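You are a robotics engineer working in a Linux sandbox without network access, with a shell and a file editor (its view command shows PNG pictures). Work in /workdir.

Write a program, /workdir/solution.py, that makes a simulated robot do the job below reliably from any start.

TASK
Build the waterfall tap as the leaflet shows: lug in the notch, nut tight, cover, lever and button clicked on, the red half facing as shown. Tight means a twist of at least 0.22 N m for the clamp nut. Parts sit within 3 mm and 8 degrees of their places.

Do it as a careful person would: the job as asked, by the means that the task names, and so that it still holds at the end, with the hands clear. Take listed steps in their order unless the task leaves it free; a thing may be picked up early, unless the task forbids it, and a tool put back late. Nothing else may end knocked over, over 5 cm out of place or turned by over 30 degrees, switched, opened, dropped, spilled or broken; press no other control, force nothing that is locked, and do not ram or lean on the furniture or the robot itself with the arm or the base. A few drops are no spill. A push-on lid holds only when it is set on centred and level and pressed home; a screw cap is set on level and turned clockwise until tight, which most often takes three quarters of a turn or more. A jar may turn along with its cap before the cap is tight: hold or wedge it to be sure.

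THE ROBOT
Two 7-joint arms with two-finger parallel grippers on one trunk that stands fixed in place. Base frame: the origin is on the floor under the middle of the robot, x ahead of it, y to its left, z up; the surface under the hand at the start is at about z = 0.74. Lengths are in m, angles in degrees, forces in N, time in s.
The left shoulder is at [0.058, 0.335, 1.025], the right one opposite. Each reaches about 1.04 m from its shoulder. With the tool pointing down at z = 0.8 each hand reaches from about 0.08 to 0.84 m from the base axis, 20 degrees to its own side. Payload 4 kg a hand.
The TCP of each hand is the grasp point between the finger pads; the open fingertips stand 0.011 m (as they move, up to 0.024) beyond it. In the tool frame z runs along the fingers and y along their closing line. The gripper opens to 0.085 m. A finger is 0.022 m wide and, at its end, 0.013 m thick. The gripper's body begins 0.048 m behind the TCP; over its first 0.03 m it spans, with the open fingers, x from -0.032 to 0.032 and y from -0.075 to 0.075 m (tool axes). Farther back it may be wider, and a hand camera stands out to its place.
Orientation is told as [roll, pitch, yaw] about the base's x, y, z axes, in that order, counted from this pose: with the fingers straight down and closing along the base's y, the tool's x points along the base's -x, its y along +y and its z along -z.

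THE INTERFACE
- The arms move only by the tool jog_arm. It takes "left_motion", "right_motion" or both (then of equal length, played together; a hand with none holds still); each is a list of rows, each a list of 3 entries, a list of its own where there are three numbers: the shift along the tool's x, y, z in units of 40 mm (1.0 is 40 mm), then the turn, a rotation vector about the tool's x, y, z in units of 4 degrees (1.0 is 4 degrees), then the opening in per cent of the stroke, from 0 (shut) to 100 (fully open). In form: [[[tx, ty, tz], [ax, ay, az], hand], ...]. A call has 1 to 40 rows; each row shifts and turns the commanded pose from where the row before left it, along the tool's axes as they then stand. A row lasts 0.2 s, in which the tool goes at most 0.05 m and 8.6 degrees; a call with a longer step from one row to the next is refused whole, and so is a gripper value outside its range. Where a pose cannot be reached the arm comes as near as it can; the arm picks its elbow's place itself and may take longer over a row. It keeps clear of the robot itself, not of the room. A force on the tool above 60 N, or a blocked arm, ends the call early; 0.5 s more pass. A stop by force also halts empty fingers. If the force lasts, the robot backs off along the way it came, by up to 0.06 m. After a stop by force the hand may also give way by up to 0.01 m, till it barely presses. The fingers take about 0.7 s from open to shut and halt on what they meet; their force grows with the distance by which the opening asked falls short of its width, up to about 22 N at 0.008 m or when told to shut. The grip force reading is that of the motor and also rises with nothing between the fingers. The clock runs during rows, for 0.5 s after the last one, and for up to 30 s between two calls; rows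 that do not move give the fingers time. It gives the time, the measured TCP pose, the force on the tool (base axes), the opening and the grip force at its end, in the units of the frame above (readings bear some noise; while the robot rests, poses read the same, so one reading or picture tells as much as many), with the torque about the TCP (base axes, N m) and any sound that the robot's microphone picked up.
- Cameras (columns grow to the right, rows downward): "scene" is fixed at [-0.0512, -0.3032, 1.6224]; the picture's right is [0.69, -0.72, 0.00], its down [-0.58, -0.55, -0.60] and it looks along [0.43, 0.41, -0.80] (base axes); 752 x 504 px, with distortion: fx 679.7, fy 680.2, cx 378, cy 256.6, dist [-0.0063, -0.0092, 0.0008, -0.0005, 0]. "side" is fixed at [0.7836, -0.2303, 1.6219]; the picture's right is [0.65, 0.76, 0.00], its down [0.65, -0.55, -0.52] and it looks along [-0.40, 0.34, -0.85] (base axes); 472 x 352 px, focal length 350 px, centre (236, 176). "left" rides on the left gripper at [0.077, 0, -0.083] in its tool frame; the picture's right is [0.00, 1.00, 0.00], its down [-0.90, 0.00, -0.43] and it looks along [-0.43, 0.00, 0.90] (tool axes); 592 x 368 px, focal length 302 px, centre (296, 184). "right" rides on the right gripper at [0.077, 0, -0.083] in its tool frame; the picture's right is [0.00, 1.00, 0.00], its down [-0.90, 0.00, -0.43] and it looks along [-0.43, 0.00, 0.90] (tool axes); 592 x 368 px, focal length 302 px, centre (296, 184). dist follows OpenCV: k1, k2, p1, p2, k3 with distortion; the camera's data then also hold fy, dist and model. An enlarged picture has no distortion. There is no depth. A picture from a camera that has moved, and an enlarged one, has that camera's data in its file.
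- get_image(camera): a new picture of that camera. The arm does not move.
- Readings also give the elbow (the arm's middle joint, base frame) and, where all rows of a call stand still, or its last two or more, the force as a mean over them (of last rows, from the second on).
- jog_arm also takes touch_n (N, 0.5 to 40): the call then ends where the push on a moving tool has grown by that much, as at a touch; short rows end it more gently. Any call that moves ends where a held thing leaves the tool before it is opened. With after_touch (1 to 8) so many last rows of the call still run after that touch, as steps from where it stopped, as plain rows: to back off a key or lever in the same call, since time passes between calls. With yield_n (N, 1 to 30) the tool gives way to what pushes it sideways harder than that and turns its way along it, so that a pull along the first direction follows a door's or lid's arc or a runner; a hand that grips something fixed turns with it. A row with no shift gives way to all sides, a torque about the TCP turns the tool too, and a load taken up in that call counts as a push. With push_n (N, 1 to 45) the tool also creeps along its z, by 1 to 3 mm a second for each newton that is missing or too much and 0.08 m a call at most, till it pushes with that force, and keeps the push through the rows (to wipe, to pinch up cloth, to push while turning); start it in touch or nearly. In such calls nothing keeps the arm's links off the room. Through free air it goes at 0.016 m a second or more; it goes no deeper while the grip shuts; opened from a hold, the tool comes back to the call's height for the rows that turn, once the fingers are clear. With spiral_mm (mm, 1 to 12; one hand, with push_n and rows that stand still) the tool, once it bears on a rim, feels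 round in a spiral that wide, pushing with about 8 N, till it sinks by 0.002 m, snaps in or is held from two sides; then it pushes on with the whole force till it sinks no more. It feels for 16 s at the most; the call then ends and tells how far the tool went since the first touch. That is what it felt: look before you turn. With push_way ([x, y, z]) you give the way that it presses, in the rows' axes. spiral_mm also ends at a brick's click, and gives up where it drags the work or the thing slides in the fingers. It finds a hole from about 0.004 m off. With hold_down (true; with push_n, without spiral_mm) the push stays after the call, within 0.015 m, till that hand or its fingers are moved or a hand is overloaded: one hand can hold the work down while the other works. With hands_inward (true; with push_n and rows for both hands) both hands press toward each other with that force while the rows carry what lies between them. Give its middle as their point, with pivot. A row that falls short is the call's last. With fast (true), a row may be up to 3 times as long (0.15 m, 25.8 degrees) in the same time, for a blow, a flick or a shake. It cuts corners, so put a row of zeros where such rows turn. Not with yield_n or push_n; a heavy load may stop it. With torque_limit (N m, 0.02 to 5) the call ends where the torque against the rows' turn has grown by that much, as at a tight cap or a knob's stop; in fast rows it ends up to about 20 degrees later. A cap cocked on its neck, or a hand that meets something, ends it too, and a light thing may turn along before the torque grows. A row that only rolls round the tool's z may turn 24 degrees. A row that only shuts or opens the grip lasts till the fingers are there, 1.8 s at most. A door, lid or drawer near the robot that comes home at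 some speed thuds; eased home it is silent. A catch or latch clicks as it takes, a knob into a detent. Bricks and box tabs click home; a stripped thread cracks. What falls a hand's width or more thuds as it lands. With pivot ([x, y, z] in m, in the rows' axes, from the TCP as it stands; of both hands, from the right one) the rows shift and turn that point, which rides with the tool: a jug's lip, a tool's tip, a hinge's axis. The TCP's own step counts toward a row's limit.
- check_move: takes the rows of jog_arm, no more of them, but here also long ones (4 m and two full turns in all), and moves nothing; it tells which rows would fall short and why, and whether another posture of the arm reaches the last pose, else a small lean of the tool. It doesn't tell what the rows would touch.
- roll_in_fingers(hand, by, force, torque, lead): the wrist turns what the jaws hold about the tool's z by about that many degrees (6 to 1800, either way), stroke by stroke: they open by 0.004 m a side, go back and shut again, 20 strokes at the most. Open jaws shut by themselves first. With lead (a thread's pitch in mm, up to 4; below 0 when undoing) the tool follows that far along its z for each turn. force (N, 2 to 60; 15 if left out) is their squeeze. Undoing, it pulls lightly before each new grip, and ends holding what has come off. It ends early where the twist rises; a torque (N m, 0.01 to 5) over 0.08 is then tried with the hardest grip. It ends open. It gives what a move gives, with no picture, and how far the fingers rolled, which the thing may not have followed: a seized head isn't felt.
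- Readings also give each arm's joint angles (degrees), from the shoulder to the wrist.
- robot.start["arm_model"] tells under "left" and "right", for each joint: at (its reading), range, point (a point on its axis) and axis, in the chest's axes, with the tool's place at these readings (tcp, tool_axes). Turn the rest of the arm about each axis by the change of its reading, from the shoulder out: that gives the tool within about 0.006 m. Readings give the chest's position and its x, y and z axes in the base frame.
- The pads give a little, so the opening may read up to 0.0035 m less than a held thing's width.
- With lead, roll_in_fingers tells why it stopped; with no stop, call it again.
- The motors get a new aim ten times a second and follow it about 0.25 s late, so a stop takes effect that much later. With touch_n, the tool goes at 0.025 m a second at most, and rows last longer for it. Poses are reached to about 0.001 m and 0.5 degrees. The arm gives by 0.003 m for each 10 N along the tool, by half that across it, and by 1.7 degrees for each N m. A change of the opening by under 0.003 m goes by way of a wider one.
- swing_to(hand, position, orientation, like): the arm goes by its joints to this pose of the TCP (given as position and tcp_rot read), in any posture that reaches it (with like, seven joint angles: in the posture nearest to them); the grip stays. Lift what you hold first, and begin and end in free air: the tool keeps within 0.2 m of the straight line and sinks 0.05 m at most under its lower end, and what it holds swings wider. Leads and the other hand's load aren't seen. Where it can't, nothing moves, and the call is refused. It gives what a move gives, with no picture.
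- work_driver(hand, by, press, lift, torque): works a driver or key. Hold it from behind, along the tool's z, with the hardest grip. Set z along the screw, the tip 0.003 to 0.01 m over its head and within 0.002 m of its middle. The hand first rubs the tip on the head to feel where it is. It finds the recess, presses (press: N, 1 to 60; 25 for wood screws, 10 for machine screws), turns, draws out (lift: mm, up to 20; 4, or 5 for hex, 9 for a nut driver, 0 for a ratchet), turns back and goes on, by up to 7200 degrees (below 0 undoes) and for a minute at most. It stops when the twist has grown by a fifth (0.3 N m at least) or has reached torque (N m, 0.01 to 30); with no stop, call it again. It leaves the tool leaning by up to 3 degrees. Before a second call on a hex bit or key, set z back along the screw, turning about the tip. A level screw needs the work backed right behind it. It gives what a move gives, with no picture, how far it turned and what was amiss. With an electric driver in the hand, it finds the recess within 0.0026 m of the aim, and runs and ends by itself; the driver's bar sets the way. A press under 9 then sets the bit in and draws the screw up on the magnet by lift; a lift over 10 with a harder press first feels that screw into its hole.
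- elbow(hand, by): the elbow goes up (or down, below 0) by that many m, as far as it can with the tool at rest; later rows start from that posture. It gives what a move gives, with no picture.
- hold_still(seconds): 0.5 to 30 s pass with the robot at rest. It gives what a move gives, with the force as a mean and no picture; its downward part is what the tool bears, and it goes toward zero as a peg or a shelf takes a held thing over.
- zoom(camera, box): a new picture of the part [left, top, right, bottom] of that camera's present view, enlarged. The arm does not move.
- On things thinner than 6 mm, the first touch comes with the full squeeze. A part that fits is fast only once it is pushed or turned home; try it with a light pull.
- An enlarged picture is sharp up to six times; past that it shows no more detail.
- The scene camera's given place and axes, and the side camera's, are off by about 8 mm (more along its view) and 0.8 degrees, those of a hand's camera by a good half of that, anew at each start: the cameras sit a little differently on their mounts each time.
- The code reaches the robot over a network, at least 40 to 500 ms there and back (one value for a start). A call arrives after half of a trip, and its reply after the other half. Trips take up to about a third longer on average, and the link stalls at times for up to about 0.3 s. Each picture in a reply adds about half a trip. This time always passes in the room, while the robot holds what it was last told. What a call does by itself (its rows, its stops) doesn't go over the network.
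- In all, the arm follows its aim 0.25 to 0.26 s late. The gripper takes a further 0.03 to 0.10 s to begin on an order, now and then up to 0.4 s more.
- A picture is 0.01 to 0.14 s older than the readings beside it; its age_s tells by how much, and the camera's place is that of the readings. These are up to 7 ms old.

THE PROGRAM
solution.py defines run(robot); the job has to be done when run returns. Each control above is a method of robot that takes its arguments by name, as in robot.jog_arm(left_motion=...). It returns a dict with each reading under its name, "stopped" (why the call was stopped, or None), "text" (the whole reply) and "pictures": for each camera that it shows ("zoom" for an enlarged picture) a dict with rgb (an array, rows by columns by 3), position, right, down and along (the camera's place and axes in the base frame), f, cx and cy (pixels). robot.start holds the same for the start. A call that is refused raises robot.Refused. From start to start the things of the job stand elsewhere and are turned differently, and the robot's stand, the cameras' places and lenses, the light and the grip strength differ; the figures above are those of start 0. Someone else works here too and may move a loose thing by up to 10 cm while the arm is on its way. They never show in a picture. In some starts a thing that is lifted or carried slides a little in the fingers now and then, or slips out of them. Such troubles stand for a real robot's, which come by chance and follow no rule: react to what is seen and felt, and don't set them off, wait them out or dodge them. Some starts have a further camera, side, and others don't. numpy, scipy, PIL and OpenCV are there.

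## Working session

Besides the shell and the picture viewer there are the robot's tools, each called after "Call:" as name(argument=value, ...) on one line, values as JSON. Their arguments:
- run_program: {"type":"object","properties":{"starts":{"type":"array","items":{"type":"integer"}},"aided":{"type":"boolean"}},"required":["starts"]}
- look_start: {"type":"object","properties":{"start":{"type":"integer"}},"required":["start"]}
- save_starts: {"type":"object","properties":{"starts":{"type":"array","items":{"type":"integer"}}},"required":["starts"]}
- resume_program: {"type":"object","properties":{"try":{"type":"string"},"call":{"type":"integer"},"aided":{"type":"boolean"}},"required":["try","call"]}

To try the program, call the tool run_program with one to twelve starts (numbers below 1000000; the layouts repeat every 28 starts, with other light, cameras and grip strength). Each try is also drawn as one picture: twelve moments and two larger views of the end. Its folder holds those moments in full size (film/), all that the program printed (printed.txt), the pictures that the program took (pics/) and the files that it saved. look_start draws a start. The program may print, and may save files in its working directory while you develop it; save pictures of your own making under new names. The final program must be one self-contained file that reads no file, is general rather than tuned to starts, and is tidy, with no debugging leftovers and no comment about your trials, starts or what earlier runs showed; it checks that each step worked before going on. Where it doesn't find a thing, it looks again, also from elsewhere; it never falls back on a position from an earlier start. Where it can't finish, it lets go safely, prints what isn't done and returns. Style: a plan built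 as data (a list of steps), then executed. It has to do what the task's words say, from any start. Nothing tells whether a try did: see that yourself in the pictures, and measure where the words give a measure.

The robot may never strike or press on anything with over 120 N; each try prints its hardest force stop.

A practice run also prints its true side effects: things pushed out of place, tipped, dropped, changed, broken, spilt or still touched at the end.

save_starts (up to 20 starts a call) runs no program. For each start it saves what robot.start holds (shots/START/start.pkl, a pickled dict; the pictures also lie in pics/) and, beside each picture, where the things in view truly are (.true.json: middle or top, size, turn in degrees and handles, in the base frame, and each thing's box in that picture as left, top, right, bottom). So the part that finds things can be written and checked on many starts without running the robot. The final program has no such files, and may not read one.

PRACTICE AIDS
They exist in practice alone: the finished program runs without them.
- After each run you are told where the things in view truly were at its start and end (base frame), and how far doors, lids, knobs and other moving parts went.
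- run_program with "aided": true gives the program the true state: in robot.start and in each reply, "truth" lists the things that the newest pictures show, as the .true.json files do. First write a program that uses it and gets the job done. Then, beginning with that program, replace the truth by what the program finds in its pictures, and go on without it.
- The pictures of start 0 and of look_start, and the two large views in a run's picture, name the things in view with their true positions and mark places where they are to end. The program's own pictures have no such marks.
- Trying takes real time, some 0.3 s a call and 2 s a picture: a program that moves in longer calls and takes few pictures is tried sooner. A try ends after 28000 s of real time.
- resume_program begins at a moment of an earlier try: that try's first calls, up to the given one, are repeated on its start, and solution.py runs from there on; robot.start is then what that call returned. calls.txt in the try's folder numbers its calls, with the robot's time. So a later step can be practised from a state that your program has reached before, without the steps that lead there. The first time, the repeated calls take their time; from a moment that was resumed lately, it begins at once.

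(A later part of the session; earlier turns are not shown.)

Call:
run_program(starts=[16,26,20,0,1,3,4,5,6,7], aided=true)

```text
start 16: the program ran to its end; ended at 1457 s after 627 calls; force stops 0; side effects: none; picture: runs/028_start16/film.png
truly, at the start (base frame, m): flow comb middle [0.516, -0.014, 0.753], turned -1.0 degrees; tap cartridge middle [0.629, 0.231, 0.775], turned -170.0 degrees; pop-up rod middle [0.745, 0.153, 0.79], turned -75.0 degrees; clamp nut middle [0.616, 0.066, 0.748], turned 149.0 degrees; dome cover middle [0.562, -0.22, 0.753], turned -86.0 degrees; mixer lever middle [0.664, -0.238, 0.752], turned -77.0 degrees; red and blue index button middle [0.568, -0.109, 0.747], turned -14.0 degrees; rod stand middle [0.744, 0.154, 0.756], turned -75.0 degrees
truly, at the end (base frame, m): flow comb middle [0.58, -0.08, 0.815], turned -90.0 degrees; tap cartridge middle [0.653, -0.081, 0.851], turned -90.0 degrees; pop-up rod middle [0.744, 0.154, 0.79], turned -77.0 degrees; clamp nut middle [0.655, -0.08, 0.853], turned 131.0 degrees; dome cover middle [0.655, -0.08, 0.857], turned -41.0 degrees; mixer lever middle [0.633, -0.081, 0.885], turned -91.0 degrees; red and blue index button middle [0.655, -0.081, 0.899], turned -91.0 degrees
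Could not set the rod into its guide: the rod does not go in
Could not set the rod into its guide: the rod does not go in
Could not set the rod into its guide: the rod does not go in
Could not set the rod into its guide: the rod does not go in
Could not set the rod into its guide: the rod does not go in
Not done: set the rod into its guide; take the hands clear
sim 1456.9 real 2434 pictures 162 calls 466 max left elbow y 0.4304 swings 13 turn 0.5

start 26: the program ran to its end; ended at 1026 s after 404 calls; force stops 0; side effects: none; picture: runs/028_start26/film.png
truly, at the start (base frame, m): flow comb middle [0.571, 0.122, 0.753], turned -154.0 degrees; tap cartridge middle [0.465, 0.243, 0.775], turned 43.0 degrees; pop-up rod middle [0.384, 0.123, 0.79], turned -64.0 degrees; clamp nut middle [0.347, -0.073, 0.748], turned -89.0 degrees; dome cover middle [0.432, -0.173, 0.753], turned -107.0 degrees; mixer lever middle [0.601, -0.169, 0.752], turned 169.0 degrees; red and blue index button middle [0.398, 0.038, 0.747], turned -54.0 degrees; rod stand middle [0.383, 0.124, 0.756], turned -64.0 degrees
truly, at the end (base frame, m): flow comb middle [0.38, -0.031, 0.815], turned 90.0 degrees; tap cartridge middle [0.453, -0.031, 0.851], turned -90.0 degrees; pop-up rod middle [0.497, -0.03, 0.8], turned 41.0 degrees; clamp nut middle [0.455, -0.03, 0.853], turned -17.0 degrees; dome cover middle [0.455, -0.03, 0.857], turned -92.0 degrees; mixer lever middle [0.433, -0.031, 0.885], turned -90.0 degrees; red and blue index button middle [0.455, -0.031, 0.899], turned -89.0 degrees; rod stand middle [0.383, 0.124, 0.756], turned -64.0 degrees
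Could not set the nut on: the fingers missed the nut
sim 1026.1 real 1573 pictures 94 calls 312 max left elbow y 0.443 swings 13 turn 0.4

start 20: the program ran to its end; ended at 1116 s after 431 calls; force stops 0; side effects: none; picture: runs/028_start20/film.png
truly, at the start (base frame, m): flow comb middle [0.527, 0.043, 0.753], turned -166.0 degrees; tap cartridge middle [0.278, 0.125, 0.775], turned 118.0 degrees; pop-up rod middle [0.307, 0.215, 0.79], turned -83.0 degrees; clamp nut middle [0.271, 0.035, 0.748], turned 56.0 degrees; dome cover middle [0.477, -0.163, 0.753], turned 99.0 degrees; mixer lever middle [0.298, -0.122, 0.752], turned -19.0 degrees; red and blue index button middle [0.419, -0.107, 0.747], turned 113.0 degrees; leaflet middle [0.719, -0.148, 0.873], turned -94.0 degrees; rod stand middle [0.306, 0.217, 0.756], turned -83.0 degrees
truly, at the end (base frame, m): flow comb middle [0.33, -0.031, 0.815], turned 90.0 degrees; tap cartridge middle [0.403, -0.03, 0.851], turned -92.0 degrees; pop-up rod middle [0.447, -0.031, 0.8], turned -83.0 degrees; clamp nut middle [0.405, -0.03, 0.853], turned -49.0 degrees; dome cover middle [0.405, -0.03, 0.857], turned 158.0 degrees; mixer lever middle [0.383, -0.03, 0.885], turned -90.0 degrees; red and blue index button middle [0.405, -0.03, 0.899], turned -91.0 degrees; rod stand middle [0.306, 0.217, 0.756], turned -83.0 degrees
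Could not click the button in, red half to the left: the fingers missed the button
sim 1116.4 real 1647 pictures 99 calls 334 max left elbow y 0.4362 swings 19 turn 0.6

start 0: the program ran to its end; ended at 1056 s after 371 calls; force stops 0; side effects: none; picture: runs/028_start0/film.png
truly, at the start (base frame, m): flow comb middle [0.295, 0.2, 0.753], turned 92.0 degrees; tap cartridge middle [0.467, 0.247, 0.775], turned -143.0 degrees; pop-up rod middle [0.356, 0.142, 0.79], turned -96.0 degrees; clamp nut middle [0.461, 0.133, 0.748], turned 142.0 degrees; dome cover middle [0.345, -0.045, 0.753], turned -2.0 degrees; mixer lever middle [0.366, -0.18, 0.752], turned -74.0 degrees; red and blue index button middle [0.589, -0.237, 0.747], turned 7.0 degrees; rod stand middle [0.356, 0.143, 0.756], turned -96.0 degrees; leaflet middle [0.719, 0.07, 0.873], turned -96.0 degrees
truly, at the end (base frame, m): flow comb middle [0.38, 0.02, 0.815], turned 90.0 degrees; tap cartridge middle [0.454, 0.02, 0.851], turned -92.0 degrees; pop-up rod middle [0.497, 0.02, 0.8], turned 10.0 degrees; clamp nut middle [0.455, 0.02, 0.853], turned 81.0 degrees; dome cover middle [0.455, 0.02, 0.857], turned 89.0 degrees; mixer lever middle [0.433, 0.02, 0.885], turned -91.0 degrees; red and blue index button middle [0.455, 0.02, 0.899], turned -93.0 degrees; rod stand middle [0.356, 0.144, 0.756], turned -96.0 degrees
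sim 1056.1 real 1595 pictures 94 calls 279 max left elbow y 0.4876 swings 9 turn 0.7

start 1: the program ran to its end; ended at 963 s after 381 calls; force stops 0; side effects: none; picture: runs/028_start1/film.png
truly, at the start (base frame, m): flow comb middle [0.454, 0.184, 0.753], turned -122.0 degrees; tap cartridge middle [0.358, 0.172, 0.775], turned -72.0 degrees; pop-up rod middle [0.549, 0.177, 0.79], turned -104.0 degrees; clamp nut middle [0.43, 0.114, 0.748], turned 6.0 degrees; dome cover middle [0.523, -0.148, 0.753], turned -103.0 degrees; mixer lever middle [0.384, -0.165, 0.752], turned 101.0 degrees; red and blue index button middle [0.462, -0.073, 0.747], turned 63.0 degrees; rod stand middle [0.549, 0.179, 0.756], turned -104.0 degrees; leaflet middle [0.76, 0.135, 0.873], turned -77.0 degrees
truly, at the end (base frame, m): flow comb middle [0.38, 0.019, 0.815], turned -90.0 degrees; tap cartridge middle [0.454, 0.02, 0.851], turned -89.0 degrees; pop-up rod middle [0.497, 0.019, 0.8], turned -14.0 degrees; clamp nut middle [0.455, 0.02, 0.853], turned -108.0 degrees; dome cover middle [0.455, 0.02, 0.857], turned -85.0 degrees; mixer lever middle [0.433, 0.02, 0.885], turned -89.0 degrees; red and blue index button middle [0.455, 0.02, 0.899], turned -90.0 degrees; rod stand middle [0.549, 0.179, 0.756], turned -104.0 degrees
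Could not click the cover on: the fingers missed the cover
sim 963.2 real 1430 pictures 87 calls 296 max left elbow y 0.4177 swings 14 turn 0.5

start 3: the program ran to its end; ended at 1030 s after 391 calls; force stops 0; side effects: none; picture: runs/028_start3/film.png
truly, at the start (base frame, m): flow comb middle [0.511, 0.281, 0.753], turned 79.0 degrees; tap cartridge middle [0.287, -0.094, 0.775], turned -87.0 degrees; pop-up rod middle [0.318, 0.062, 0.79], turned -90.0 degrees; clamp nut middle [0.374, 0.143, 0.748], turned 65.0 degrees; dome cover middle [0.52, -0.272, 0.753], turned 160.0 degrees; mixer lever middle [0.473, 0.099, 0.752], turned -77.0 degrees; red and blue index button middle [0.294, -0.182, 0.747], turned -72.0 degrees; leaflet middle [0.665, 0.084, 0.873], turned -95.0 degrees; rod stand middle [0.317, 0.063, 0.756], turned -90.0 degrees
truly, at the end (base frame, m): flow comb middle [0.33, -0.03, 0.815], turned 90.0 degrees; tap cartridge middle [0.403, -0.03, 0.851], turned -87.0 degrees; pop-up rod middle [0.447, -0.031, 0.8], turned 150.0 degrees; clamp nut middle [0.405, -0.03, 0.853], turned 139.0 degrees; dome cover middle [0.405, -0.03, 0.857], turned 130.0 degrees; mixer lever middle [0.383, -0.029, 0.885], turned -90.0 degrees; red and blue index button middle [0.405, -0.03, 0.899], turned -90.0 degrees; rod stand middle [0.317, 0.063, 0.756], turned -90.0 degrees
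Could not click the lever on: stopped in row 7 (right hand): the held thing left the tool; the commanded pose is now the measured one
solution.py:441: RuntimeWarning: invalid value encountered in divide
  return total / len(points)
sim 1029.7 real 1513 pictures 91 calls 302 max left elbow y 0.4307 swings 18 turn 0.5

start 4: the program ran to its end; ended at 849 s after 338 calls; force stops 0; side effects: none; picture: runs/028_start4/film.png
truly, at the start (base frame, m): flow comb middle [0.504, 0.114, 0.753], turned 106.0 degrees; tap cartridge middle [0.337, -0.251, 0.775], turned -144.0 degrees; pop-up rod middle [0.453, 0.193, 0.79], turned -120.0 degrees; clamp nut middle [0.329, 0.072, 0.748], turned -159.0 degrees; dome cover middle [0.36, -0.167, 0.753], turned -118.0 degrees; mixer lever middle [0.53, -0.252, 0.752], turned -145.0 degrees; red and blue index button middle [0.336, 0.169, 0.747], turned 45.0 degrees; rod stand middle [0.453, 0.195, 0.756], turned -120.0 degrees; leaflet middle [0.712, 0.072, 0.873], turned -84.0 degrees
truly, at the end (base frame, m): flow comb middle [0.33, -0.03, 0.815], turned 90.0 degrees; tap cartridge middle [0.403, -0.031, 0.851], turned -93.0 degrees; pop-up rod middle [0.447, -0.03, 0.8], turned -30.0 degrees; clamp nut middle [0.405, -0.03, 0.853], turned -70.0 degrees; dome cover middle [0.405, -0.03, 0.857], turned -134.0 degrees; mixer lever middle [0.383, -0.031, 0.885], turned -90.0 degrees; red and blue index button middle [0.405, -0.031, 0.899], turned -89.0 degrees; rod stand middle [0.454, 0.194, 0.756], turned -119.0 degrees
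sim 849.0 real 1279 pictures 82 calls 258 max left elbow y 0.41 swings 11 turn 0.5

start 5: the program ran to its end; ended at 870 s after 327 calls; force stops 0; side effects: none; picture: runs/028_start5/film.png
truly, at the start (base frame, m): flow comb middle [0.442, 0.205, 0.753], turned -121.0 degrees; tap cartridge middle [0.409, 0.133, 0.775], turned 15.0 degrees; pop-up rod middle [0.335, 0.117, 0.79], turned -114.0 degrees; clamp nut middle [0.339, 0.274, 0.748], turned 59.0 degrees; dome cover middle [0.367, -0.185, 0.753], turned 10.0 degrees; mixer lever middle [0.448, -0.287, 0.752], turned -51.0 degrees; red and blue index button middle [0.394, -0.095, 0.747], turned -58.0 degrees; leaflet middle [0.734, 0.147, 0.873], turned -99.0 degrees; rod stand middle [0.335, 0.119, 0.756], turned -114.0 degrees
truly, at the end (base frame, m): flow comb middle [0.33, 0.02, 0.815], turned 90.0 degrees; tap cartridge middle [0.403, 0.021, 0.851], turned -90.0 degrees; pop-up rod middle [0.448, 0.02, 0.8], turned -24.0 degrees; clamp nut middle [0.405, 0.02, 0.853], turned -61.0 degrees; dome cover middle [0.405, 0.02, 0.857], turned 39.0 degrees; mixer lever middle [0.383, 0.021, 0.885], turned -90.0 degrees; red and blue index button middle [0.405, 0.021, 0.899], turned -90.0 degrees; rod stand middle [0.335, 0.119, 0.756], turned -114.0 degrees
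sim 870.2 real 1301 pictures 82 calls 247 max left elbow y 0.4223 swings 7 turn 0.5

start 6: the program ran to its end; ended at 955 s after 342 calls; force stops 0; side effects: none; picture: runs/028_start6/film.png
truly, at the start (base frame, m): flow comb middle [0.414, -0.017, 0.753], turned 1.0 degrees; tap cartridge middle [0.533, 0.311, 0.775], turned 109.0 degrees; pop-up rod middle [0.682, 0.245, 0.79], turned -71.0 degrees; clamp nut middle [0.529, 0.194, 0.748], turned 179.0 degrees; dome cover middle [0.468, -0.105, 0.753], turned -5.0 degrees; mixer lever middle [0.52, -0.193, 0.752], turned -112.0 degrees; red and blue index button middle [0.694, -0.202, 0.747], turned 130.0 degrees; rod stand middle [0.681, 0.247, 0.756], turned -71.0 degrees
truly, at the end (base frame, m): flow comb middle [0.48, 0.019, 0.815], turned -90.0 degrees; tap cartridge middle [0.554, 0.019, 0.851], turned -89.0 degrees; pop-up rod middle [0.597, 0.019, 0.8], turned 19.0 degrees; clamp nut middle [0.555, 0.02, 0.853], turned -146.0 degrees; dome cover middle [0.555, 0.02, 0.857], turned 40.0 degrees; mixer lever middle [0.533, 0.019, 0.885], turned -90.0 degrees; red and blue index button middle [0.555, 0.019, 0.899], turned -90.0 degrees
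sim 954.9 real 1429 pictures 86 calls 258 max left elbow y 0.3974 swings 5 turn 0.8

start 7: the program ran to its end; ended at 1203 s after 438 calls; force stops 0; side effects: none; picture: runs/028_start7/film.png
truly, at the start (base frame, m): flow comb middle [0.39, 0.1, 0.753], turned -109.0 degrees; tap cartridge middle [0.559, 0.337, 0.775], turned -171.0 degrees; pop-up rod middle [0.487, 0.163, 0.79], turned -86.0 degrees; clamp nut middle [0.366, 0.235, 0.748], turned 104.0 degrees; dome cover middle [0.544, 0.022, 0.753], turned 61.0 degrees; mixer lever middle [0.418, -0.112, 0.752], turned -55.0 degrees; red and blue index button middle [0.317, 0.029, 0.747], turned -79.0 degrees; rod stand middle [0.486, 0.164, 0.756], turned -86.0 degrees
truly, at the end (base frame, m): flow comb middle [0.38, 0.019, 0.815], turned -90.0 degrees; tap cartridge middle [0.454, 0.02, 0.851], turned -90.0 degrees; pop-up rod middle [0.497, 0.019, 0.8], turned -101.0 degrees; clamp nut middle [0.455, 0.02, 0.853], turned 120.0 degrees; dome cover middle [0.455, 0.02, 0.857], turned -39.0 degrees; mixer lever middle [0.434, 0.019, 0.885], turned -88.0 degrees; red and blue index button middle [0.455, 0.02, 0.899], turned -91.0 degrees; rod stand middle [0.485, 0.163, 0.756], turned -86.0 degrees
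Could not set the cartridge in, lug in the notch: stopped in row 12 (left hand): the held thing left the tool; the commanded pose is now the measured 
Could not click the lever on: stopped in row 3 (left hand): the force on the tool changed by as much as was asked; the commanded pose now lies on the 
solution.py:441: RuntimeWarning: invalid value encountered in divide
  return total / len(points)
sim 1202.9 real 1757 pictures 103 calls 337 max left elbow y 0.5478 swings 11 turn 0.8
```

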